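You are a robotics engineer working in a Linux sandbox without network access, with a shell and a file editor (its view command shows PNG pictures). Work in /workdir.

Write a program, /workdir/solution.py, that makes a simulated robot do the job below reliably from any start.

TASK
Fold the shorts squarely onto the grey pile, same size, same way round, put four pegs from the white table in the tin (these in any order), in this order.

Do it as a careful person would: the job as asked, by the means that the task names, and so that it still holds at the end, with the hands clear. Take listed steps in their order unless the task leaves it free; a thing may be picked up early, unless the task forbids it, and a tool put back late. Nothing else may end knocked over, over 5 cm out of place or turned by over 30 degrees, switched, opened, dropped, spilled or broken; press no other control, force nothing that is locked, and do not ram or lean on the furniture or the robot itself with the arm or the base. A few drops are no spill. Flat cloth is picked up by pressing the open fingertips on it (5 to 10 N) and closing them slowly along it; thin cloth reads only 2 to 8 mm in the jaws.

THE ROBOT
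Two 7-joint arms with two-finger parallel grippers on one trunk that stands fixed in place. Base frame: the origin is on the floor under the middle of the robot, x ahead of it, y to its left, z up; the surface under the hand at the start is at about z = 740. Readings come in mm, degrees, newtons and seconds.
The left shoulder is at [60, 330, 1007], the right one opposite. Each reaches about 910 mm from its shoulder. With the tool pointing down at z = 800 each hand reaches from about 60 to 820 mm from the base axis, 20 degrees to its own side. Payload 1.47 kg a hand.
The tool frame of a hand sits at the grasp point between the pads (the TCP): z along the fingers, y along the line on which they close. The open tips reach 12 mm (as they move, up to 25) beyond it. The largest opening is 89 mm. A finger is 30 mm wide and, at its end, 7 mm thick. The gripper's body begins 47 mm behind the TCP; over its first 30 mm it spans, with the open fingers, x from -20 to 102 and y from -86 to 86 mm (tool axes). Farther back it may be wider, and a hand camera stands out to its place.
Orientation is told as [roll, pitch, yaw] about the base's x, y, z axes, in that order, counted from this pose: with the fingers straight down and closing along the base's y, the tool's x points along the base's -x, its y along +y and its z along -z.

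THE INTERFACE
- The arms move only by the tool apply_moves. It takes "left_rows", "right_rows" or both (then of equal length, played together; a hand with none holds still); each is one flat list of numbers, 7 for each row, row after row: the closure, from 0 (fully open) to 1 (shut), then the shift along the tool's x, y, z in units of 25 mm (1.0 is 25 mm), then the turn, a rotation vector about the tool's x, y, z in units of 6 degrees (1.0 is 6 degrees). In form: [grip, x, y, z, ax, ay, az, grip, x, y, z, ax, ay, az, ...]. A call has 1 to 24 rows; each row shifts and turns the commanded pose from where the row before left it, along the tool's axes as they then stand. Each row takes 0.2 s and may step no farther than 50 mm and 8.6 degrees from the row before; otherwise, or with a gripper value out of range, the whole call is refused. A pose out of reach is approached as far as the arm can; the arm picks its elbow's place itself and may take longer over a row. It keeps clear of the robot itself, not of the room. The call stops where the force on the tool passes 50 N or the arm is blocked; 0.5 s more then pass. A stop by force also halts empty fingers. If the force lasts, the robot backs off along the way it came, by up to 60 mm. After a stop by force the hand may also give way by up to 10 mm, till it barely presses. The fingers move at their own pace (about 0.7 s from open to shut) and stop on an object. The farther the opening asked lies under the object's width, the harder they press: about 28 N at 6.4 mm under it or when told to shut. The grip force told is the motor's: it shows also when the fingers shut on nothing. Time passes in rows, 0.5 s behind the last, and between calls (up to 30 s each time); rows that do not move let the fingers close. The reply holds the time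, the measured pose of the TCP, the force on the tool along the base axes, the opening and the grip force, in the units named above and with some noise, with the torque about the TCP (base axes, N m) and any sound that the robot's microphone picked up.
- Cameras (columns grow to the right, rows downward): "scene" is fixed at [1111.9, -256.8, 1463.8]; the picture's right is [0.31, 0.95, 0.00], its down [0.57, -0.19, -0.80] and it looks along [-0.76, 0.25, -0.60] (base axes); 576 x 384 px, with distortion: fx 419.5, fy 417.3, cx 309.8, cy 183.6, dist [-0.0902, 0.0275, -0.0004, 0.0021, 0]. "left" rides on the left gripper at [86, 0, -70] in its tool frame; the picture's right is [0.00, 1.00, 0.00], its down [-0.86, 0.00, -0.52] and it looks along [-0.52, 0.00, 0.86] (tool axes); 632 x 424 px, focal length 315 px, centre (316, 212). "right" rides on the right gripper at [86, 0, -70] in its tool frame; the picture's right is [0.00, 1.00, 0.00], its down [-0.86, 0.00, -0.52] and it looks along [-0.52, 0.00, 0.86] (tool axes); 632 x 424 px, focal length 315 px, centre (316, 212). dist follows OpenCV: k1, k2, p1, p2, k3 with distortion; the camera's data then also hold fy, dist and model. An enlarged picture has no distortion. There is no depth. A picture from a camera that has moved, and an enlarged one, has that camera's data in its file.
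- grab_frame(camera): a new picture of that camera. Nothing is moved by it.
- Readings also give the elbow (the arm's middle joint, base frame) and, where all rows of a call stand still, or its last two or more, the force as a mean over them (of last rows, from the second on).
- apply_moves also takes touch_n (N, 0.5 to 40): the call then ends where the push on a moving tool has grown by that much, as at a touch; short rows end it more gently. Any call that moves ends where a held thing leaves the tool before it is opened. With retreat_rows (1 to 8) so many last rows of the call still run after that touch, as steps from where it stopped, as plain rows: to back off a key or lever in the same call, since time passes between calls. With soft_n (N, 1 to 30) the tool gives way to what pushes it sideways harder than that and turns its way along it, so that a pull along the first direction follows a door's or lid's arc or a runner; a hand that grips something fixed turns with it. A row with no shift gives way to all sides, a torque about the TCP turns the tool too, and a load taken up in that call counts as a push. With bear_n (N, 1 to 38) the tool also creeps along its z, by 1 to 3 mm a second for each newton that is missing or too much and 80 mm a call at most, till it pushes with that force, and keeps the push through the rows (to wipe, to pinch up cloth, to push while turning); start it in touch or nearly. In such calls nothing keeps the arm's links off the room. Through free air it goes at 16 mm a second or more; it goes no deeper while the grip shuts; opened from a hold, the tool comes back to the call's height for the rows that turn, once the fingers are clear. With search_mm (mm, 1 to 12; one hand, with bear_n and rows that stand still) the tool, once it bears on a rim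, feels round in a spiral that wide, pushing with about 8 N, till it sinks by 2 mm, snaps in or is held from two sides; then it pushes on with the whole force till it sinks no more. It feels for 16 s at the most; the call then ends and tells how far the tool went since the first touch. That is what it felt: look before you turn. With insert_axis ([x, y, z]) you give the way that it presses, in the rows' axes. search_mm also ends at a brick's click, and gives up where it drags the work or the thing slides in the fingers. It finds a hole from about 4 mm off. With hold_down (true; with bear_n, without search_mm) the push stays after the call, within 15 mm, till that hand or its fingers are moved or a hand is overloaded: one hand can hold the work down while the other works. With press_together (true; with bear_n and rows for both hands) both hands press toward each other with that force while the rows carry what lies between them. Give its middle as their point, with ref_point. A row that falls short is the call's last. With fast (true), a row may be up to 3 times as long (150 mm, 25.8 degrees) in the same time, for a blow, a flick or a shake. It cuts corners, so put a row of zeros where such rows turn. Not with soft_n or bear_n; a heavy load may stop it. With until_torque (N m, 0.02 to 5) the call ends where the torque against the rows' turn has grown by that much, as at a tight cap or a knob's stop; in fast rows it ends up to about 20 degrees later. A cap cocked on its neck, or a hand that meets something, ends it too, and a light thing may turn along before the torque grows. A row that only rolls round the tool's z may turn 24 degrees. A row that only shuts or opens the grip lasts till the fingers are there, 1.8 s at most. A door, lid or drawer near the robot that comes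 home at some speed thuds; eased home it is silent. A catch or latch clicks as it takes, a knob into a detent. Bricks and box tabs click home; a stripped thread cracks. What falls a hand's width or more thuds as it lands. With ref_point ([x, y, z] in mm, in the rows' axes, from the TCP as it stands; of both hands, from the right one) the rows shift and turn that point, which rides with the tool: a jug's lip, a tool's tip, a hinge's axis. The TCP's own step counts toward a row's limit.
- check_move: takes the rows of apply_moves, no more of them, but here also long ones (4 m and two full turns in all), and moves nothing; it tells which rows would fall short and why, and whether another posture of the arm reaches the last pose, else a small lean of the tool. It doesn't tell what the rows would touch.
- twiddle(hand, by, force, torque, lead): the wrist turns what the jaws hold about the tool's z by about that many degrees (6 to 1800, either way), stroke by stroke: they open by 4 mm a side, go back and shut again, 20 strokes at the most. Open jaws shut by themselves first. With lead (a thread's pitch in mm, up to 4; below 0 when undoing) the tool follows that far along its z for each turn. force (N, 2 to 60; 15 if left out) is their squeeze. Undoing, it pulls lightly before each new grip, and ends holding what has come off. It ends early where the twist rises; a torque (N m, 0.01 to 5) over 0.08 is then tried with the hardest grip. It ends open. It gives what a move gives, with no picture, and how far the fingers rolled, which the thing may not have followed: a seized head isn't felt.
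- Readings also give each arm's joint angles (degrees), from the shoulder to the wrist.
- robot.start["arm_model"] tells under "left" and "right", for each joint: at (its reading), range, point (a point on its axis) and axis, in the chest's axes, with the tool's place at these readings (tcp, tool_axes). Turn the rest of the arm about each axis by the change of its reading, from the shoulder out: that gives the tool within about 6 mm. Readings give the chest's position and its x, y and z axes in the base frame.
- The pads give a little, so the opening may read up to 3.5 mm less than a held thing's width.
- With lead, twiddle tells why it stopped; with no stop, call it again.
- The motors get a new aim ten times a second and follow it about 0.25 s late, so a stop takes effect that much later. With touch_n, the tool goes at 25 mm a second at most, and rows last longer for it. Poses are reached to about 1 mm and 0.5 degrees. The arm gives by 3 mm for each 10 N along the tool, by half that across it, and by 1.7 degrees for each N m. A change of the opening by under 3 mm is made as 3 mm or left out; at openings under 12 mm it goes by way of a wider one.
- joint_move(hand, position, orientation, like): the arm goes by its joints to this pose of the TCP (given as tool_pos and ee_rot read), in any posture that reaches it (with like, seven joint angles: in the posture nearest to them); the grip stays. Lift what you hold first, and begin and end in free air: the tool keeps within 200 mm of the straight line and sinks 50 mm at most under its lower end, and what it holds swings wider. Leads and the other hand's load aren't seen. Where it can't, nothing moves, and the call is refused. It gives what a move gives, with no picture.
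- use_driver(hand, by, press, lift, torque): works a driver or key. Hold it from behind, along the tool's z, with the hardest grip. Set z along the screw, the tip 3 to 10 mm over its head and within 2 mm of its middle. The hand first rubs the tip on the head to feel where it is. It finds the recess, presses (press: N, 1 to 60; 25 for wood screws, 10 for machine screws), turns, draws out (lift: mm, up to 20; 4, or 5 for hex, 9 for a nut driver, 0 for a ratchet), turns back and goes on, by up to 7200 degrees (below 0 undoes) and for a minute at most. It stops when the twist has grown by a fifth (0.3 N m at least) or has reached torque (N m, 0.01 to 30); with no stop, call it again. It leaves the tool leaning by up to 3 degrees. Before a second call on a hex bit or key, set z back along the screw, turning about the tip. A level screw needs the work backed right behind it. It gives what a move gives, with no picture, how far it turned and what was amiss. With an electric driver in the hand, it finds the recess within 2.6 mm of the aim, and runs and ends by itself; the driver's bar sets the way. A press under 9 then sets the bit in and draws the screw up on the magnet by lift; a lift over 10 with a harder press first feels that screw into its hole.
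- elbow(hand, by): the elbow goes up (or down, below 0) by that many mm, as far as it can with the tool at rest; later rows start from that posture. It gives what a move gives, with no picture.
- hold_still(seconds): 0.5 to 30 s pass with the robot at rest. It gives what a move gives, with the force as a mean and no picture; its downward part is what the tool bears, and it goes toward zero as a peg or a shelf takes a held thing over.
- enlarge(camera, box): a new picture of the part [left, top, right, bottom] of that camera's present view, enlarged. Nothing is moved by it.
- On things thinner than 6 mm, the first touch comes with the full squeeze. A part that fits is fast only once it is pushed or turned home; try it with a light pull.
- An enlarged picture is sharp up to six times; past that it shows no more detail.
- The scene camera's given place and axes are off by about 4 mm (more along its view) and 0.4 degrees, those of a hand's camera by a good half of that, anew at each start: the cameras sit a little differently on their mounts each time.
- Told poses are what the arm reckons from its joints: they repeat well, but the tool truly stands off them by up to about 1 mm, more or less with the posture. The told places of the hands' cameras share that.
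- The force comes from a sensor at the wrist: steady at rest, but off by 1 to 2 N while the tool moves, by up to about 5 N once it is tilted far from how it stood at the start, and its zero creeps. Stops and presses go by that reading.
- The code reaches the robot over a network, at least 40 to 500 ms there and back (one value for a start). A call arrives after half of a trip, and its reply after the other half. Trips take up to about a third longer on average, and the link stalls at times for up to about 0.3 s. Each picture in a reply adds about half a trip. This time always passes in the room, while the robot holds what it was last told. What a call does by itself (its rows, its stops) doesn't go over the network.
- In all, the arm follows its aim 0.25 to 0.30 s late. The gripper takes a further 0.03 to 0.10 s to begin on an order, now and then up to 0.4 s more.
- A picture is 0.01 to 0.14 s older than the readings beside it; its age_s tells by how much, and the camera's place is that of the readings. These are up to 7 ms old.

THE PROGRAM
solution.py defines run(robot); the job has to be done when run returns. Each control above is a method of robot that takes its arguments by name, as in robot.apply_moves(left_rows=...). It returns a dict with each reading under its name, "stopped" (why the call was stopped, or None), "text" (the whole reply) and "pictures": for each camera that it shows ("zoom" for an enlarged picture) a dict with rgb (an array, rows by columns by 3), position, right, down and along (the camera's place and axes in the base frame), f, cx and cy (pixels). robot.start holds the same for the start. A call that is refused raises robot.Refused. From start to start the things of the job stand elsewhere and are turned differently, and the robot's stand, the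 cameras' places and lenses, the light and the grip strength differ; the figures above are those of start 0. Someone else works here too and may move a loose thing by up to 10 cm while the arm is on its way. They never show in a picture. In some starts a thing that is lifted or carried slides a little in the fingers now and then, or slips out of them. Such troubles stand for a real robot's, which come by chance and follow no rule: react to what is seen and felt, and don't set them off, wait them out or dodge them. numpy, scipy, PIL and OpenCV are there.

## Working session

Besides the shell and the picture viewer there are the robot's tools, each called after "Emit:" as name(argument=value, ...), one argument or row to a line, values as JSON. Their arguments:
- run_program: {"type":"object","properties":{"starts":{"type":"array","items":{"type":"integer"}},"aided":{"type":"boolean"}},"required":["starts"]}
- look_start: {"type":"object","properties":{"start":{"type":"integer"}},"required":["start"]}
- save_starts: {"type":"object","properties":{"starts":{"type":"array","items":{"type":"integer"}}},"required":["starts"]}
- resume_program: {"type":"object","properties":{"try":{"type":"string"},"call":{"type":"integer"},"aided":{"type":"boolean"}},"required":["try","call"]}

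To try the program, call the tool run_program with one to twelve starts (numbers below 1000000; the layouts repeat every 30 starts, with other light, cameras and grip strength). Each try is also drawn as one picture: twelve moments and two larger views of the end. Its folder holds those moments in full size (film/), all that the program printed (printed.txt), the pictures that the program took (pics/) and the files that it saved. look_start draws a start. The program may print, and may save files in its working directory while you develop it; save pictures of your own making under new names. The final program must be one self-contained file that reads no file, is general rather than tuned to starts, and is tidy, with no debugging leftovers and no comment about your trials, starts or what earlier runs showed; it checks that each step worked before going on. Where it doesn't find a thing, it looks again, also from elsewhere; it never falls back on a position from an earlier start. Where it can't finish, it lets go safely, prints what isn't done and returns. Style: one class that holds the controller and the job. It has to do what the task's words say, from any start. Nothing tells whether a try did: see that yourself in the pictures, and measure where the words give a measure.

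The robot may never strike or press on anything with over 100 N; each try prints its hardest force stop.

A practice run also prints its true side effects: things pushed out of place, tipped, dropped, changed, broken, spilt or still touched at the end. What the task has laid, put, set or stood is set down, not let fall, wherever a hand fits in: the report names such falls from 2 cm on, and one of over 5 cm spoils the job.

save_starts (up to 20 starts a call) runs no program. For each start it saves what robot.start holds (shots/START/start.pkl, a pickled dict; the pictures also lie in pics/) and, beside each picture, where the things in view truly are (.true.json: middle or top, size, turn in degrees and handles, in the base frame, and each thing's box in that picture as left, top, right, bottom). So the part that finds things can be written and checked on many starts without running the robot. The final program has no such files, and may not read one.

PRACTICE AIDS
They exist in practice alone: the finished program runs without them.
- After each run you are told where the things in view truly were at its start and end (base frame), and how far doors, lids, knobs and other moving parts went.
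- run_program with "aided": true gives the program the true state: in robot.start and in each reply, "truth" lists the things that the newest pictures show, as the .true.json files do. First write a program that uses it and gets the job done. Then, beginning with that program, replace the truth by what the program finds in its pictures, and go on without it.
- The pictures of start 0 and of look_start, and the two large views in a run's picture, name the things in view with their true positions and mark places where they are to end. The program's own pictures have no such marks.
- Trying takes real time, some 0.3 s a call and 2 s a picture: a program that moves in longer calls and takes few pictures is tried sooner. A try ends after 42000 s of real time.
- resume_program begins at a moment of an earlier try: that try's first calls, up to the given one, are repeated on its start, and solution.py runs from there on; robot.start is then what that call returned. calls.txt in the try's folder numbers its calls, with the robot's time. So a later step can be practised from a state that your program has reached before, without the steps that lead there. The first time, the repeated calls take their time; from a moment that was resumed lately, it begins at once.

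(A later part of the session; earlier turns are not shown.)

View /workdir/tmp/a.png

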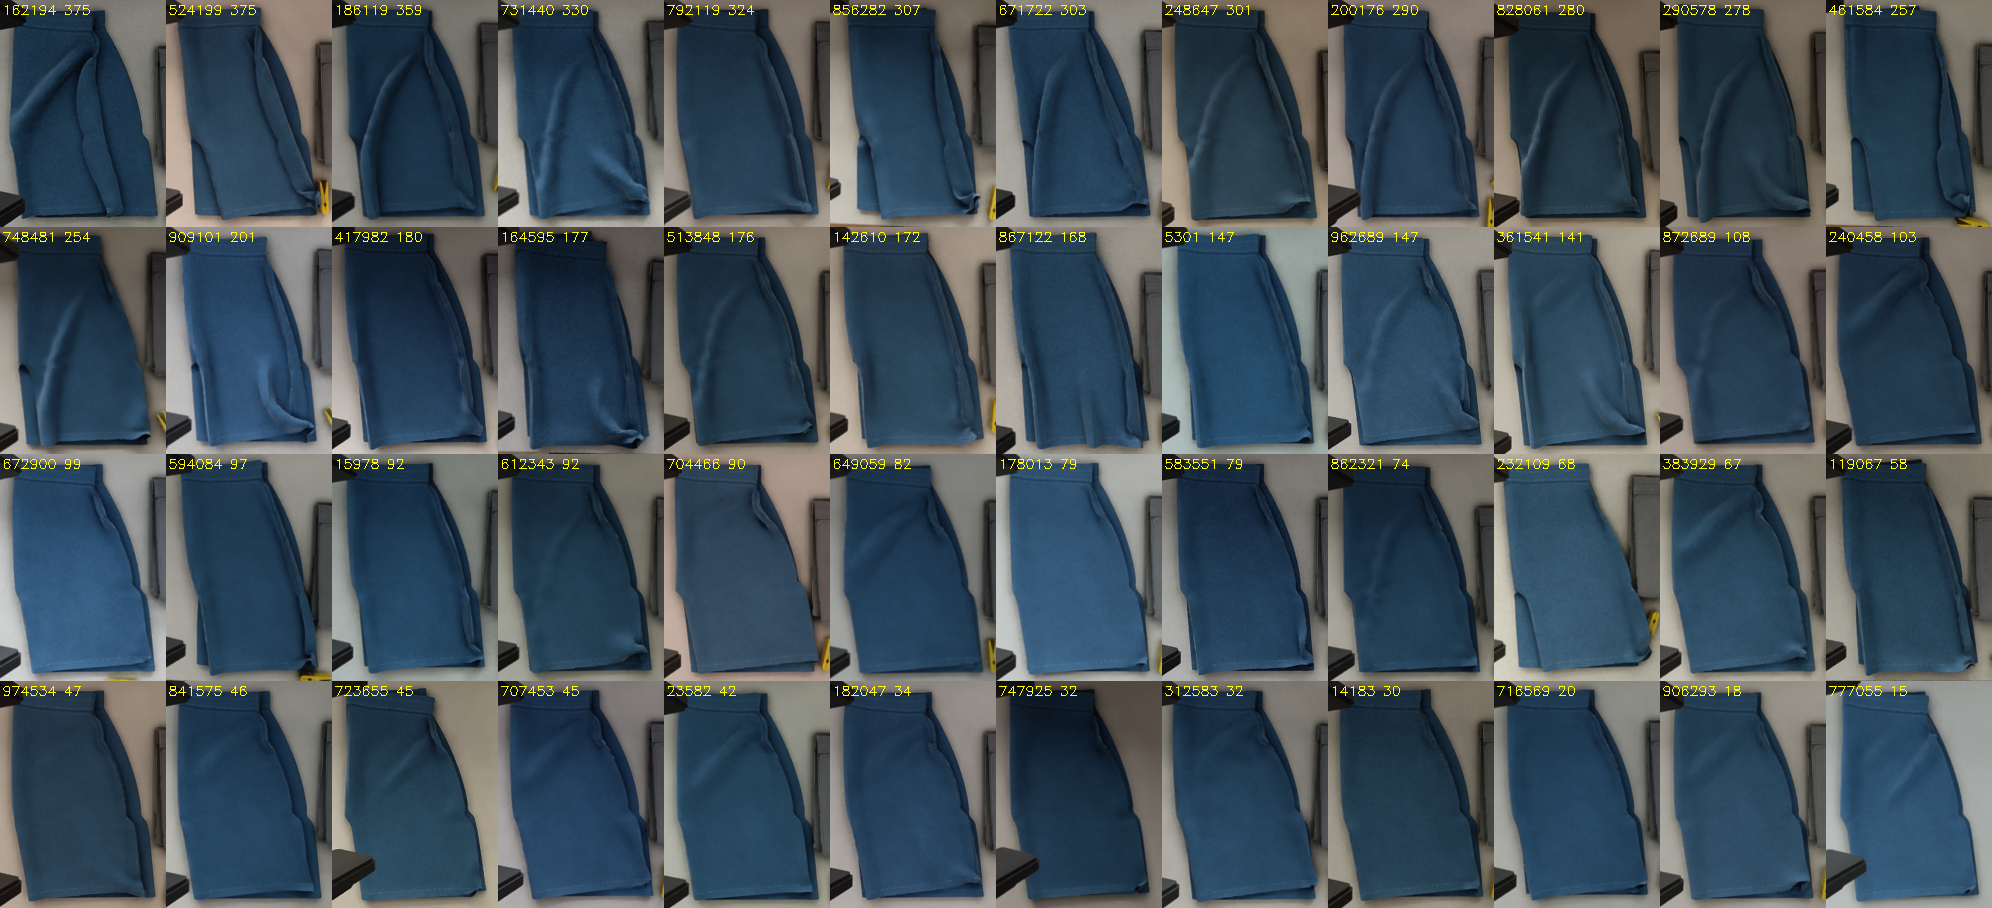

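```bash
cd /workdir; ls; ls src tmp runs | head -200; wc -l src/sol.py src/sol_v13.py solution.py; cat tmp/h.py
```

```text
__pycache__
dev
pics
runs
shots
solution.py
src
start0
tmp
runs:
003_start2
004_start14
005_start2
005_start32
005_start62
006_start13
006_start14
006_start16
006_start2
006_start21
006_start27
006_start32
006_start39
006_start9
007_start12
007_start13
007_start16
007_start2
007_start21
007_start26
007_start27
007_start3
007_start32
007_start33
007_start39
007_start9
008_start10
008_start13
008_start14
008_start23
008_start35
008_start38
008_start39
008_start5
008_start8
008_start9
009_start12
009_start16
009_start17
009_start2
009_start26
009_start27
009_start28
009_start3
009_start32
009_start33
010_start0
010_start13
010_start16
010_start2
010_start20
010_start23
010_start24
010_start27
010_start4
010_start5
011_start0
011_start10
011_start13
011_start14
011_start18
011_start19
011_start23
011_start29
011_start5
011_start7
011_start8
011_start9
012_start0
012_start13
012_start16
012_start2
012_start20
012_start24
012_start28
012_start29
012_start4
012_start5
012_start8
012_start9
014_start122
014_start123
014_start152
014_start153
014_start2
014_start3
014_start32
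014_start33
014_start62
014_start63
014_start92
014_start93
015_start0
015_start11
015_start122
015_start123
015_start14
015_start17
015_start20
015_start22
015_start24
015_start27
015_start29
015_start9
016_start122
016_start123
016_start152
016_start182
016_start2
016_start3
016_start32
016_start33
016_start62
016_start63
016_start92
016_start93
017_start123
017_start14
017_start2
017_start20
017_start22
017_start27
017_start29
017_start33
017_start4
017_start62
017_start92
017_start93
018_start14
018_start17
018_start20
018_start21
018_start22
018_start23
018_start24
018_start27
018_start33
018_start62
018_start8
018_start92
019_start27
020_start0
020_start1
020_start11
020_start12
020_start13
020_start14
020_start16
020_start24
020_start33
020_start4
020_start5
020_start9
021_start25
022_start33
023_start25
025_start115
025_start25
025_start55
025_start85
026_start115
026_start145
026_start25
026_start55
026_start85
027_start123750
027_start250773
027_start378802
027_start691776
027_start699188
027_start727625
027_start834467
027_start873013
027_start931032
027_start954190
028_start931032
029_start931032
030_start931032
031_start378802
032_start727625
033_start873013
034_start250773
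035_start119067
035_start15978
035_start182047
035_start232109
035_start254306
035_start290578
035_start625414
035_start649059
035_start748481
035_start974534
036_start748481
037_start119067
038_start290578
039_start974534
040_start625414
041_start290578
042_start119067
  1003 src/sol.py
   997 src/sol_v13.py
  1069 solution.py
  3069 total
# resume build: repair of the first fold. usage: h.py RUNDIR "dict(...)" [source]
import sys,glob,json,cv2,numpy as np
sys.path.insert(0,'/workdir/src')
from sol import *
V=sys.argv[2]; srcf=sys.argv[3] if len(sys.argv)>3 else '/workdir/src/sol.py'
class R: start={'left_finger_gap':89,'right_finger_gap':89}
j=Job(R)
def load(f):
    p=json.load(open(f[:-3]+'json')); p['rgb']=cv2.imread(f)[...,::-1].copy(); return p
fs=sorted(glob.glob(sys.argv[1]+'/pics/*.png'))[3:]; cams=''.join(f.split('_')[-1][0] for f in fs); k=cams.index('lrrr') if 'lrrr' in cams else None
if len(sys.argv)>4: k=int(sys.argv[4])
S=j.find_flat_shorts([j.sort_pixels(load(fs[k-2]),'left'),j.sort_pixels(load(fs[k-1]),'right')])
dev='''
class Dev(Job):
    def rep(self,tag,cams=('scene',)):
        S=None
        for c in cams:
            l=self.robot.grab_frame(camera=c); S=[t for t in l['truth'] if t['name']=='blue shorts'] or S
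        if S: print(tag,'top',S[0]['top_z'],to_frame(S[0]['own_corners'],self.shorts['centre'],self.shorts['yaw']).round().astype(int).tolist(),to_frame(S[0]['neck'],self.shorts['centre'],self.shorts['yaw']).round().tolist(),[self.gap(h) for h in HANDS])
    def run(self):
        self.opening={h:24.0 for h in HANDS}
        self.shorts={'centre':np.array(%r),'yaw':%r}
        middle=place_in(self.shorts,240,V.get('draw',0)-150,0); half=self.measure_for_pile(middle); self.rep('before',('left',))
        self.smooth_out(half); half=self.measure_for_pile(middle); self.rep('after',('left',)); print(half['size'],half['yaw'],half['pleated'])
        if V.get('full'):
            self.fold_onto_pile(half); self.square_up()
V=%s
'''%(S['centre'].tolist(),S['yaw'],V)
open('/workdir/solution.py','w').write(open(srcf).read()+dev+'\nVAR={}\n'+open('/workdir/src/wrap.py').read())
s=''.join(l.split()[3][0] for l in open(sys.argv[1]+'/calls.txt')); print('resume at',s.index('ajjagg')+4)
```

```bash
cd /workdir; cat src/sol.py | head -620
```

```text
"""Folds the blue shorts onto the grey pile, then puts the four pegs in the tin.

Lengths are in mm and angles in degrees, in the robot's base frame. A pose is (TCP, tool axes).
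"""
import itertools
import math
import re

import cv2
import numpy as np
from scipy.spatial.distance import cdist
from scipy.spatial.transform import Rotation

TABLE = 740.0
HANDS = ('left', 'right')
OTHER = {'left': 'right', 'right': 'left'}
SHOULDER = {'left': np.array([60.0, 330.0, 1007.0]), 'right': np.array([60.0, -330.0, 1007.0])}
TOOL_DOWN = np.diag([-1.0, 1.0, -1.0])
UP = np.array([0.0, 0.0, 1.0])
OPEN = 89.0
WRIST_BEHIND = 247.0                      # from the TCP back to the last wrist joint
WRIST_OFFSET = 76.0                       # from that joint across to the forearm
FULL_REACH = 925.0                        # from the shoulder to the fingertips
MAP_ORIGIN = np.array([0.0, -950.0])      # top views have one pixel for each mm
MAP_SIZE = (1150, 1750)
PEG_COUNT, PEG_HEIGHT = 4, 16.0
TIN_SIDE, TIN_HEIGHT, TIN_FLOOR = 120.0, 45.0, 4.0
HALF_SIZE = np.array([480.0, 320.0])      # the shorts once they lie leg on leg
PILE_TOP = TABLE + 33
PILE_SIZE = np.array([272.0, 310.0])      # crease to waistband, and across
PILE_SHAPE = np.array([(-141, 157), (143, 153), (132, -38), (96, -39), (63, -55), (62, -133), (49, -134),
                       (47, -150), (-31, -144), (-100, -135), (-143, -117)], float)


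def turn(axis, angle):
    return Rotation.from_euler(axis, angle, degrees=True).as_matrix()


def aim(azimuth, lean=0.0):
    """Tool axes with the fingers leaning toward the azimuth and the camera on that side."""
    return Rotation.from_euler('zyz', [180, -lean, azimuth], degrees=True).as_matrix() @ TOOL_DOWN


def heading(azimuth):
    return np.array([math.cos(math.radians(azimuth)), math.sin(math.radians(azimuth)), 0.0])


def azimuth_of(vector):
    return math.degrees(math.atan2(vector[1], vector[0]))


def wrap(angle, period=360.0):
    return (angle + period / 2) % period - period / 2


def at_height(point, z):
    return np.array([point[0], point[1], z], float)


def tip_offset(axes):
    """From the TCP to the lowest point of the fingertips."""
    return 25 * axes[:, 2] - 12 * np.clip(axes[2, 0] / 0.17, -1, 1) * axes[:, 0]


def tip_pose(tip, axes):
    return np.asarray(tip, float) - tip_offset(axes), axes


def stretch(hand, tcp, axes):
    """The distance from shoulder to wrist that a pose needs."""
    joint = tcp - WRIST_BEHIND * axes[:, 2] - SHOULDER[hand]
    along = joint @ axes[:, 2]
    return math.hypot(along, math.sqrt(max(joint @ joint - along ** 2, 0)) - WRIST_OFFSET)


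def bearing_and_spin(hand, tcp, axes):
    """The direction from the shoulder to a pose, and how far the camera's side is turned away from it."""
    bearing = azimuth_of(tcp - SHOULDER[hand])
    return bearing, wrap(azimuth_of(axes[:, 1]) + 90 - bearing)


def least_lean(hand, tip, azimuth):
    return next((lean for lean in range(0, 60, 2) if stretch(hand, *tip_pose(tip, aim(azimuth, lean))) < 636), 60)


def reachable(hand, point, axes, near=250.0, far=630.0):
    """The pose that holds the point between the fingertips, leaning as little as the arm allows."""
    point = np.asarray(point, float)
    ray = (point - SHOULDER[hand]) / np.linalg.norm(point - SHOULDER[hand])
    hinge = np.cross(axes[:, 2], ray)
    hinge /= np.linalg.norm(hinge)
    if stretch(hand, point - 22 * axes[:, 2], axes) > far:
        leans = np.arange(0, max(math.degrees(math.acos(axes[:, 2] @ ray)) - 17, 1))
    else:
        leans = -np.arange(50)
    for lean in leans:
        leant = Rotation.from_rotvec(hinge * lean, degrees=True).as_matrix() @ axes
        if near <= stretch(hand, point - 22 * leant[:, 2], leant) <= far:
            break
    return point - 22 * leant[:, 2], leant


def outlines(mask, least_area):
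    """Outlines of the patches in a top view as base-frame points, the largest first."""
    found = cv2.findContours(mask, cv2.RETR_EXTERNAL, cv2.CHAIN_APPROX_NONE)[0]
    found = sorted((c for c in found if cv2.contourArea(c) >= least_area), key=cv2.contourArea, reverse=True)
    return [c[:, 0] + MAP_ORIGIN for c in found]


def to_frame(points, centre, yaw):
    return (np.asarray(points, float)[..., :2] - centre[:2]) @ turn('z', yaw)[:2, :2]


def box_around(points, yaw):
    """The box at this yaw that holds an outline: centre, yaw, size and the outline itself."""
    local = to_frame(points, np.zeros(2), yaw)
    low, high = np.percentile(local, [0.5, 99.5], axis=0)
    return {'centre': turn('z', yaw)[:2, :2] @ (low + high) / 2, 'yaw': yaw, 'size': high - low, 'outline': points}


def square_yaw(points, around):
    """The yaw that stands square to the two ends of an outline."""
    def sharpness(yaw):
        along = points @ heading(yaw)[:2]
        return (np.convolve(np.bincount((along - along.min()).astype(int)), np.hanning(11)) ** 2).sum()
    return max(around + np.arange(-15, 15.1, 0.25), key=sharpness)


def place_in(box, x, y, z):
    return at_height(box['centre'], z) + turn('z', box['yaw']) @ [x, y, 0]


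def box_distance(box, points):
    return np.linalg.norm(np.maximum(np.abs(to_frame(points, box['centre'], box['yaw'])) - box['size'] / 2, 0), axis=-1)


class Job:
    """The controller of both arms, what their cameras find, and the job itself."""

    def __init__(self, robot):
        self.robot = robot
        self.state = robot.start
        self.opening = {hand: OPEN for hand in HANDS}
        self.shorts = self.pile = self.tin = None
        self.pegs, self.misses, self.in_tin = [], [], 0

    # ---------------------------------------------------------------- moving

    def tcp(self, hand):
        return np.array(self.state[hand + '_tool_pos'], float)

    def axes(self, hand):
        return Rotation.from_euler('xyz', self.state[hand + '_ee_rot'], degrees=True).as_matrix() @ TOOL_DOWN

    def tip(self, hand):
        return self.tcp(hand) + tip_offset(self.axes(hand))

    def gap(self, hand):
        return self.state[hand + '_finger_gap']

    def holds(self, hand, thickness=0.8):
        return self.opening[hand] == 0 and thickness < self.gap(hand) < 30

    def force(self, hand):
        return np.array(self.state[hand + '_ft_force'], float)

    def shifted(self, hand, shift):
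        axes = self.axes(hand)
        return reachable(hand, self.tcp(hand) + 22 * axes[:, 2] + shift, axes, 190, 640)

    def go(self, *keys, step=47.0, carrying=False, **options):
        """Moves through key poses; True if nothing stopped the hands or kept them short.

        A key maps hands to (TCP, axes, opening), cut short or with None for what stays as it is,
        and may ask under 'rows' for at least that many rows.
        """
        hands = [hand for hand in HANDS if any(hand in key for key in keys)]
        way = [{hand: (self.tcp(hand), self.axes(hand), self.opening[hand]) for hand in hands}]
        for key in keys:
            spans, count = {}, key.get('rows', 1)
            for hand, begin in way[-1].items():
                end = [old if new is None else new for old, new in itertools.zip_longest(begin, key.get(hand, ()))]
                shift, spin = end[0] - begin[0], Rotation.from_matrix(begin[1].T @ end[1]).as_rotvec()
                spans[hand] = (*begin, shift, spin, end[2] - begin[2])
                count = max(count, np.linalg.norm(shift) / step, math.degrees(np.linalg.norm(spin)) / 8.2)
            for part in np.linspace(0, 1, math.ceil(count) + 1)[1:]:
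                way.append({hand: (tcp + part * shift, axes @ Rotation.from_rotvec(part * spin).as_matrix(),
                                   opening + part * change)
                            for hand, (tcp, axes, opening, shift, spin, change) in spans.items()})
        while len(way) > 1:
            batch = way[:25]
            self.state = self.robot.apply_moves(**{hand + '_rows': self.rows(hand, batch) for hand in hands}, **options)
            stop = self.state['stopped'] or ''
            row = re.search(r'row (\d+)', stop)
            done = min(int(row.group(1)), len(batch) - 1) if row else len(batch) - 1
            self.opening.update({hand: batch[done][hand][2] for hand in hands})
            if 'left the tool' in stop and not carrying:
                here = {hand: (self.tcp(hand), self.axes(hand)) for hand in hands}
                return self.go(here, *way[done:], step=step, **options)
            if stop or self.shortfall() > 12:
                return False
            way = way[done:]
        return True

    @staticmethod
    def rows(hand, way):
        numbers = []
        for before, after in zip(way, way[1:]):
            (tcp, axes, _), (next_tcp, next_axes, opening) = before[hand], after[hand]
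            spin = Rotation.from_matrix(axes.T @ next_axes).as_rotvec(degrees=True)
            numbers += [np.clip(1 - opening / OPEN, 0, 1), *axes.T @ (next_tcp - tcp) / 25, *spin / 6]
        return [float(number) for number in numbers]

    def shortfall(self):
        notes = ' '.join(str(value) for name, value in self.state.items() if 'reach' in name)
        return max(map(float, re.findall(r'short by ([0-9.]+) mm', notes)), default=0.0)

    def swing(self, hand, tcp, axes, elbow_out=0.0):
        """Joint move to a pose, in a posture with the elbow high and the wrist far from its limits."""
        side = 1 if hand == 'right' else -1
        bearing, spin = bearing_and_spin(hand, tcp, axes)
        posture = [side * bearing - 0.8 * elbow_out, 25 + 0.3 * elbow_out, elbow_out, 100, -0.5 * elbow_out, 70,
                   -side * spin]
        orientation = Rotation.from_matrix(axes @ TOOL_DOWN).as_euler('xyz', degrees=True)
        try:
            self.state = self.robot.joint_move(hand=hand, position=tcp.tolist(), orientation=orientation.tolist(),
                                               like=posture)
        except self.robot.Refused:
            return False
        return np.linalg.norm(self.tcp(hand) - tcp) < 10

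    def carry(self, hand, tcp, axes):
        """A straight move at an easy pace, so that a thing that slips out doesn't fly far."""
        poses = (self.tcp(hand), self.axes(hand)), (tcp, axes)
        ends = [[*pose[0] + 22 * pose[1][:, 2], sum(bearing_and_spin(hand, *pose))] for pose in poses]
        between = [{hand: reachable(hand, key[:3], aim(key[3]))} for key in np.linspace(*ends, 5)[1:-1]]
        far = np.linalg.norm(tcp - self.tcp(hand)) > 100
        return self.go(*(between if far else []), {hand: (tcp, axes)}, step=32, carrying=True)

    def travel(self, hand, tcp, axes, elbow_out=0.0):
        """Takes a hand through free air to a pose; an empty one goes by a joint move where it can."""
        return (self.holds(hand) and self.carry(hand, tcp, axes)
                or self.swing(hand, tcp, axes, elbow_out) or self.go({hand: (tcp, axes)}))

    def press(self, grips, force):
        """Sets the open fingertips on the cloth with this force; grips: hand -> (middle, axes, opening)."""
        def above(height):
            return {hand: (*tip_pose(middle + height * UP, axes), opening)
                    for hand, (middle, axes, opening) in grips.items()}

        down = self.go(above(35)) and self.go(above(4), step=25)
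        if down:
            self.go({**dict.fromkeys(grips, ()), 'rows': 4}, bear_n=force)
        return down

    def pinch(self, grips, force, rows, inner_stays):
        """Presses the fingertips on the cloth and closes them along it."""
        if self.press(grips, force):
            shut = {hand: (self.tcp(hand) + inner_stays * (opening / 2 - 3) * axes[:, 1], None, 0.0)
                    for hand, (_, axes, opening) in grips.items()}
            self.go({**shut, 'rows': rows}, dict.fromkeys(grips, ()), bear_n=force)

    # ---------------------------------------------------------------- seeing

    def look(self, camera):
        return self.sort_pixels(self.robot.grab_frame(camera=camera)['pictures'][camera], camera)

    def sort_pixels(self, picture, camera):
        """A view: the camera's geometry and a mask for each colour that matters."""
        lens = np.array([[picture['f'], 0, picture['cx'] - 0.5],
                         [0, picture.get('fy', picture['f']), picture['cy'] - 0.5], [0, 0, 1]])
        rgb = np.asarray(picture['rgb'], np.uint8)
        if picture.get('dist') is not None:
            rgb = cv2.undistort(rgb, lens, np.array(picture['dist'], float))
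        rgb = cv2.GaussianBlur(rgb, (0, 0), 0.8).astype(np.float32) + 1
        clear = np.ones(rgb.shape[:2], np.uint8)
        if camera in HANDS:
            for finger in self.finger_shapes(self.gap(camera)):
                pixels = finger @ lens.T
                cv2.fillConvexPoly(clear, cv2.convexHull((pixels[:, :2] / pixels[:, 2:]).astype(np.int32)), 0)
        level = rgb.mean(axis=2)
        plain = (np.ptp(rgb, axis=2) < 0.25 * level) & (clear > 0) & (rgb.max(axis=2) < 250)
        pale = plain & (level >= np.percentile(level[plain], 70)) if plain.any() else level > 0
        white = np.median(rgb[pale], axis=0)
        red, green, blue = np.moveaxis(rgb / white, 2, 0)
        level = (red + green + blue) / 3
        tint = np.ptp(rgb / white, axis=2) / level
        masks = {'blue': (blue > 1.35 * red) & (green > 1.1 * red) & (blue - red > 0.1),
                 'yellow': (green > 1.9 * blue) & (red > 1.9 * blue) & (green > 0.72 * red) & (green > 0.3),
                 'red': (red > 2.0 * green) & (red > 2.0 * blue) & (red > 0.2),
                 'plain': (tint < 0.25) & (level > 0.12) & (clear > 0),
                 'dull': (tint < 0.45) & (level > 0.12)}
        view = {name: mask.astype(np.uint8) * 255 for name, mask in masks.items()}
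        view['clear'], view['level'] = clear * 255, np.log(level)
        view['matrix'] = lens @ np.array([picture['right'], picture['down'], picture['along']], float)
        view['position'] = np.array(picture['position'], float)
        return view

    @staticmethod
    def finger_shapes(gap):
        """The corners of both fingers with their linkage, in the axes of the hand's camera."""
        camera = np.array([[0, 1, 0], [-0.857, 0, -0.515], [-0.515, 0, 0.857]])
        tip = 26 - 14 * (gap / OPEN) ** 2
        levels = ((tip, 16, 9), (tip - 45, 17, 16), (-40, 20, 30))
        for side in (1, -1):
            corners = [(x * half, side * (gap / 2 + y), z) for z, half, thick in levels
                       for x in (1, -1) for y in (-2, thick)]
            yield (np.array(corners) - [86, 0, -70]) @ camera.T

    @staticmethod
    def warp(view, image, z):
        """An image of a view as it would look from straight above if all of it lay at height z."""
        plane = np.column_stack([(1, 0, 0), (0, 1, 0), at_height(MAP_ORIGIN, z) - view['position']])
        return cv2.warpPerspective(image, view['matrix'] @ plane, MAP_SIZE,
                                   flags=cv2.INTER_LINEAR | cv2.WARP_INVERSE_MAP)

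    def top_view(self, view, mask, z):
< truncated lines 318-374 >
...ntre': centre, 'yaw': yaw, 'outline': outline, 'hem': hem, 'length': length,
                'whole': 590 < width < 680 and 440 < length < 520 and 340 < np.linalg.norm(waist[0] - waist[1]) < 450}

    @staticmethod
    def edges(frame, x):
        """The least and the greatest y of an outline at this x, both in its own frame."""
        local = to_frame(frame['outline'], frame['centre'], frame['yaw'])
        across = local[np.argsort(np.abs(local[:, 0] - x))[:40], 1]
        return across.min(), across.max()

    def pleat_length(self, view, yaw):
        """How far the sharp shadows of ridges and stray edges run along this yaw, well inside the cloth."""
        cloth = cv2.morphologyEx(self.top_view(view, view['blue'], TABLE + 10), cv2.MORPH_CLOSE, np.ones((15, 15)))
        slope = np.hypot(*np.gradient(cv2.GaussianBlur(self.warp(view, view['level'], TABLE + 10), (0, 0), 1.2)))
        sharp = np.argwhere((slope > 0.035) & (cv2.distanceTransform(cloth, cv2.DIST_L2, 5) > 40))[:, ::-1]
        return len(np.unique(np.rint(sharp @ heading(yaw)[:2])))

    def find_pile(self, view, centre, yaw, reach):
        """Fits the outline of folded shorts to the steps from grey to white, within reach of a guess."""
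        points, normals = [], []
        for begin, end in zip(PILE_SHAPE, np.roll(PILE_SHAPE, -1, axis=0)):
            length = np.linalg.norm(end - begin)
            points += list(np.linspace(begin, end, int(length / 9) + 3)[1:-1])
            normals += [(end - begin)[::-1] * [-1, 1] / length] * (len(points) - len(normals))
        points, normals = np.array(points), np.array(normals)
        plain = cv2.erode(self.top_view(view, view['plain'], PILE_TOP - 4), np.ones((3, 3), np.uint8))
        level = np.where(plain, cv2.blur(self.warp(view, view['level'], PILE_TOP - 4), (3, 3)), np.nan)

        def level_at(places):
            x, y = np.clip(np.rint(places - MAP_ORIGIN).astype(int), 0, np.array(MAP_SIZE) - 1).T
            return level[y, x]

        def fit(centres, angle, band):
            outside, inside = (level_at((points + side * normals) @ turn('z', -angle)[:2, :2] + centres[:, None])
                               for side in (band, -band))
            scores = np.nan_to_num(np.clip(outside - inside, -0.1, 0.3)).mean(axis=0) / 0.3
            return scores.max(), angle, centres[scores.argmax()]

        for span, pitch, swivel, band in ((reach, 10, 4, 9), (12, 3, 1, 5), (3, 1, 0.3, 3)):
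            steps = np.arange(-span, span + 1, pitch)
            centres = np.asarray(centre[:2]) + np.array(list(itertools.product(steps, steps)))
            score, yaw, centre = max((fit(centres, yaw + k * swivel, band) for k in range(-4, 5)), key=lambda f: f[0])
        return {'centre': centre, 'yaw': yaw, 'size': PILE_SIZE} if score > 0.25 else None

    @staticmethod
    def look_pose(hand, point, azimuth, height=340.0):
        """A pose from which the hand's camera sees the table round the point, clear of the fingers."""
        return (*reachable(hand, at_height(point, TABLE + height) - 25 * heading(azimuth), aim(azimuth, 22)), OPEN)

    def survey(self):
        """Finds the spread shorts and the tin from above."""
        views = [self.sort_pixels(picture, camera) for camera, picture in self.robot.start['pictures'].items()]
        for height in (340, 340, 400, 440):
            outline = self.cloth_outline(views, TABLE + 5)
            if outline is None:
                outline = self.cloth_outline([self.look('scene')], TABLE + 5)
            middle = np.array([500.0, 0.0]) if outline is None else (outline.min(axis=0) + outline.max(axis=0)) / 2
            poses = {'right': self.look_pose('right', middle + [0, -270], -90, height),
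                     'left': self.look_pose('left', middle + [0, 270], 90, height)}
            for hand in [hand for hand in poses if not self.swing(hand, *poses[hand][:2])]:
                self.travel(hand, *poses[hand][:2])
            views = [self.look(hand) for hand in HANDS]
            self.shorts = self.find_flat_shorts(views)
            self.tin = self.find_tin(views[0]) or self.tin
            if self.shorts and self.shorts['whole']:
                return
        raise RuntimeError('the shorts were not found lying flat')

    def locate_tin(self, turned=0.0):
        """Brings the left hand over the tin, turned by so much against its sides, and measures it anew."""
        guess = self.tin['centre'] if self.tin else place_in(self.shorts, 260, 380, 0)
        for height in (190, 260, 340, 400):
            azimuth = self.grip_azimuth('left', guess, wrap(self.tin['yaw'], 90) + turned if self.tin else 0)
            self.travel('left', *self.look_pose('left', guess, azimuth, height)[:2])
            tin = self.find_tin(self.look('left'))
            if tin and tin['whole']:
                self.tin = tin
                return
            rough = tin or self.find_tin(self.look('scene'))
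            guess = rough['centre'] if rough else guess
        raise RuntimeError('the tin was not found')

    # ---------------------------------------------------------------- freeing the cloth from the tin

    def touches_tin(self):
        return bool(self.tin) and box_distance(self.tin, self.shorts['outline']).min() < 7

    def draw_tin_off(self, home):
        """Pins the cloth down, tips the tin toward it and draws it off, then stands it 30 mm beside its home."""
        self.locate_tin()
        outline, yaw = self.shorts['outline'], self.shorts['yaw']
        caught = outline[np.argmin(box_distance(self.tin, outline))]
        lengthwise = yaw + wrap(self.tin['yaw'] - yaw, 90)
        along, outward, axes = heading(lengthwise), heading(lengthwise + 90), aim(lengthwise)
        pivot = at_height(self.tin['centre'], TABLE + 2) - (TIN_SIDE / 2 - 1) * outward
        pivot += np.clip((caught - self.tin['centre']) @ along[:2], -30, 30) * along
        wall = tip_pose(pivot + 20 * UP, axes)[0]
        pin = place_in(self.shorts, to_frame(caught, self.shorts['centre'], yaw)[0] + 14, 50, TABLE + 6)
        pinning = aim(yaw + 75, max(35, least_lean('right', pin, yaw + 75)))

        def tipped(angle, shift):
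            tilt = Rotation.from_rotvec(angle * along, degrees=True).as_matrix()
            return {'left': (pivot + tilt @ (wall - pivot) + 34 * UP + shift, tilt @ axes)}

        self.travel('right', *tip_pose(pin + 70 * UP, pinning), elbow_out=30)
        self.go({'left': (wall + 32 * UP, axes, 24.0), 'right': (*tip_pose(pin + 20 * UP, pinning), 14.0)})
        if self.go({'left': (wall,), 'right': tip_pose(pin, pinning)}, step=6, touch_n=8):
            self.go({'left': (None, None, 0.0)})
        if self.holds('left'):
            for depth in (10, 3, 3):
                if self.force('right')[2] < 15:
                    self.go({'right': (self.tcp('right') - depth * UP,)}, step=3)
            self.go(tipped(0, -4 * outward), carrying=True)
        for force in (18, 24, 30):
            if not (self.holds('left') and self.go(tipped(45, 5 * outward), carrying=True)):
                break
            if self.go(tipped(45, 65 * outward), step=10, carrying=True, touch_n=force):
                break
            self.go(tipped(45, 25 * outward), tipped(-10, 25 * outward), carrying=True)
        if self.holds('left'):
            aside = at_height(home - self.tin['centre'], 0) + 30 * outward
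            self.go(tipped(0, aside), {'left': (wall + aside + 6 * UP,)}, carrying=True)
            self.go({'left': (wall + aside - 3 * UP,)}, step=3, carrying=True, touch_n=3)
            self.go({'left': (None, None, 24.0)})
        self.go({hand: (self.tcp(hand) + 90 * UP,) for hand in HANDS})

    def free_shorts(self):
        """A tin that stands on the edge of the cloth catches it and would be dragged along."""
        home = self.tin['centre'] if self.tin else None
        for _ in range(3):
            if not self.touches_tin():
                return
            self.draw_tin_off(home)
            self.survey()
        if self.touches_tin():
            raise RuntimeError('the shorts stay caught on the tin')

    # ---------------------------------------------------------------- first fold: left half onto right half

    def corner_grip(self, opening):
        """The right hand's grip on the left corner of the hem that keeps its wrist clear of the left arm."""
        yaw = self.shorts['yaw']
        joints = [SHOULDER['left'] - 267 * UP, SHOULDER['left'], np.array(self.state['left_elbow'], float),
                  self.tcp('left') - WRIST_BEHIND * self.axes('left')[:, 2]]
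        left_arm = np.vstack([np.linspace(a, b, 20) for a, b in zip(joints, joints[1:])])
        choices = []
        for angle in range(45, 96, 10):
            inset = [np.interp(angle, [45, 75], [6, 0]), np.interp(angle, [45, 75], [-6, -22]), 0]
            middle = at_height(self.shorts['hem'][0], TABLE + 3) + turn('z', yaw) @ inset
            middle -= (opening / 2 - 10) * heading(yaw + angle + 90)
            for lean in range(least_lean('right', middle, yaw + angle), 62, 4):
                tcp, axes = tip_pose(middle + 20 * UP, aim(yaw + angle, lean))
                room = np.linalg.norm(left_arm - (tcp - WRIST_BEHIND * axes[:, 2]), axis=1).min()
                choices.append((min(room, 190) - 0.3 * angle - 0.1 * lean - 2 * max(lean - 40, 0), angle, lean, middle))
        return max(choices, key=lambda choice: choice[0])[1:]

    def side_grip(self, opening):
        """The left hand's grip on the left edge, a little short of the waistband."""
        x, angle = self.shorts['length'] - 85, -20
        middle = place_in(self.shorts, x, self.edges(self.shorts, x)[1], TABLE + 3)
        middle -= (opening / 2 - 10) * heading(self.shorts['yaw'] + angle + 90)
        return angle, least_lean('left', middle, self.shorts['yaw'] + angle), middle

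    def take_edge(self):
        """Pinches up the left edge; returns each hand's place on the shorts, its turn against them and its lean.

        A short lift tries the grips: jaws that then hold a mere tip of cloth pinch again, deeper.
        """
        yaw, opening = self.shorts['yaw'], {'left': 43.0, 'right': 33.0}
        grips = {'left': self.side_grip(opening['left'])}
        angle, lean, middle = grips['left']
        self.travel('left', *tip_pose(middle + 85 * UP, aim(yaw + angle, lean)), elbow_out=45)
        grips['right'] = angle, lean, middle = self.corner_grip(opening['right'])
        self.travel('right', *tip_pose(middle + [30, -170, 70], aim(yaw + angle, max(lean, 25))), elbow_out=55)
        self.go({'right': (*tip_pose(middle + [15, -90, 40], aim(yaw + angle, max(lean, 25))), opening['right'])})
        loose, trial = HANDS, 42 * UP + 12 * heading(yaw - 90)
        for attempt in range(4):
            places = {hand: (middle - 5 * attempt * heading(yaw + angle + 90), aim(yaw + angle, lean),
                             opening[hand] + 10 * attempt)
                      for hand, (angle, lean, middle) in grips.items() if hand in loose}
            self.pinch(places, 7 + attempt, 8, True)
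            held = {hand: to_frame(self.tip(hand), self.shorts['centre'], yaw) for hand in HANDS}
            self.go({**{hand: (self.tcp(hand) + trial,) for hand in HANDS}, 'rows': 3})
            loose = [hand for hand in HANDS if not self.holds(hand, 1.7 - 0.2 * attempt)]
            if not loose:
                return {hand: (*held[hand], *grips[hand][:2]) for hand in HANDS}
            self.go({**{hand: (self.tcp(hand) - 0.9 * trial,) for hand in HANDS}, 'rows': 3},
                    {hand: (None, None, 24.0) for hand in loose})
        return None

    def fold_lengthwise(self):
        """Lays the left half on the right half and returns the middle of the result, or None if the cloth is lost.

        Where the left arm would be too short for the way down, the lifted shorts are first drawn toward it.
        A thick pleat in the left hand shortens the flap, so that hand then stops sooner.
        """
        grips, yaw = self.take_edge(), self.shorts['yaw']
        if grips is None:
            return None
        short, last_height = {'left': 18, 'right': 6}, {'left': 21, 'right': 28}
        extra_height, lag = {'left': 5, 'right': 22}, {'left': 0, 'right': 25}
        ahead, aside = to_frame(SHOULDER['left'], place_in(self.shorts, grips['left'][0], -grips['left'][1], 0), yaw)
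        draw = max(aside - math.sqrt(max(885 ** 2 - ahead ** 2, 0)), 0)

        def flap(hand, phase, pull, mirrored):
            """Up to the fold line at phase 1, then straight down to the other side at phase 2."""
            x, width, angle, lean = grips[hand]
            if phase <= 1:
                arc = phase * math.pi / 2
                y, z = width * math.cos(arc), width * (math.sin(arc) + 1 - math.cos(arc)) / 2
            else:
                y, z = (1 - phase) * (width - short[hand]), (2 - phase) * width + (phase - 1) * last_height[hand]
            z += np.interp(phase, [0.6, 0.9, 1.0, 1.25], [0, 1, 1, 0]) * extra_height[hand]
            y += np.interp(phase, [0.5, 1.0, 1.2, 1.7], [0, 1, 1, 0]) * lag[hand]
            y += pull * (draw + 0.3 * width * (phase < 0.65))
            if hand == 'left':
                outward_lean, last_lean, last_angle = lean * (1 - phase / 2), 0, -10
            else:
                outward_lean = np.interp(phase, [0, 0.6, 1.1, 1.8], [lean, 45, 40, 0])
                last_lean, last_angle = np.interp(phase, [1.4, 1.95], [0, mirrored * lean]), -angle
                x += np.interp(phase, [0.5, 1.7], [0, 10])
            spin = np.interp(phase, [0.8, 1.9], [0, last_angle - angle])
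            axes = turn('z', yaw + angle) @ turn('y', -outward_lean) @ aim(spin, last_lean)
            return reachable(hand, place_in(self.shorts, x, y, TABLE + 2 + z), axes, near=200, far=635)

        phases = [*np.linspace(0, 2, 27), 2]
        steps = [(phase, phase > 0.65) for phase in phases]
        if draw:
            steps[9:9] = [(phases[8], pull) for pull in np.linspace(0.1, 1, 10)]

        def path(mirrored=1):
            return [{hand: flap(hand, *step, mirrored) for hand in HANDS} for step in steps]

        lifted = self.go(*path()[3:-14], carrying=True)
        short['left'] += np.interp(self.gap('left'), [2.5, 3.2], [0, 21])
        if not (lifted and self.go(*path()[-14:], carrying=True)):
            reached = np.argmin([np.linalg.norm(key['left'][0] - self.tcp('left')) for key in path()])
            if steps[reached][0] < 0.95:
                self.go(*path()[reached:1:-1])
                return None
            self.go(*path(mirrored=0)[reached:])
        away = {'left': heading(yaw - 90), 'right': heading(yaw - 135)}
        self.go({hand: (None, None, 24.0) for hand in HANDS},
                *[{hand: self.shifted(hand, far * away[hand] + rise * UP) for hand in HANDS}
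                  for far, rise in ((12, 0), (32, 6), (32, 130))], step=20)
        return place_in(self.shorts, 240, draw - 150, 0)
```

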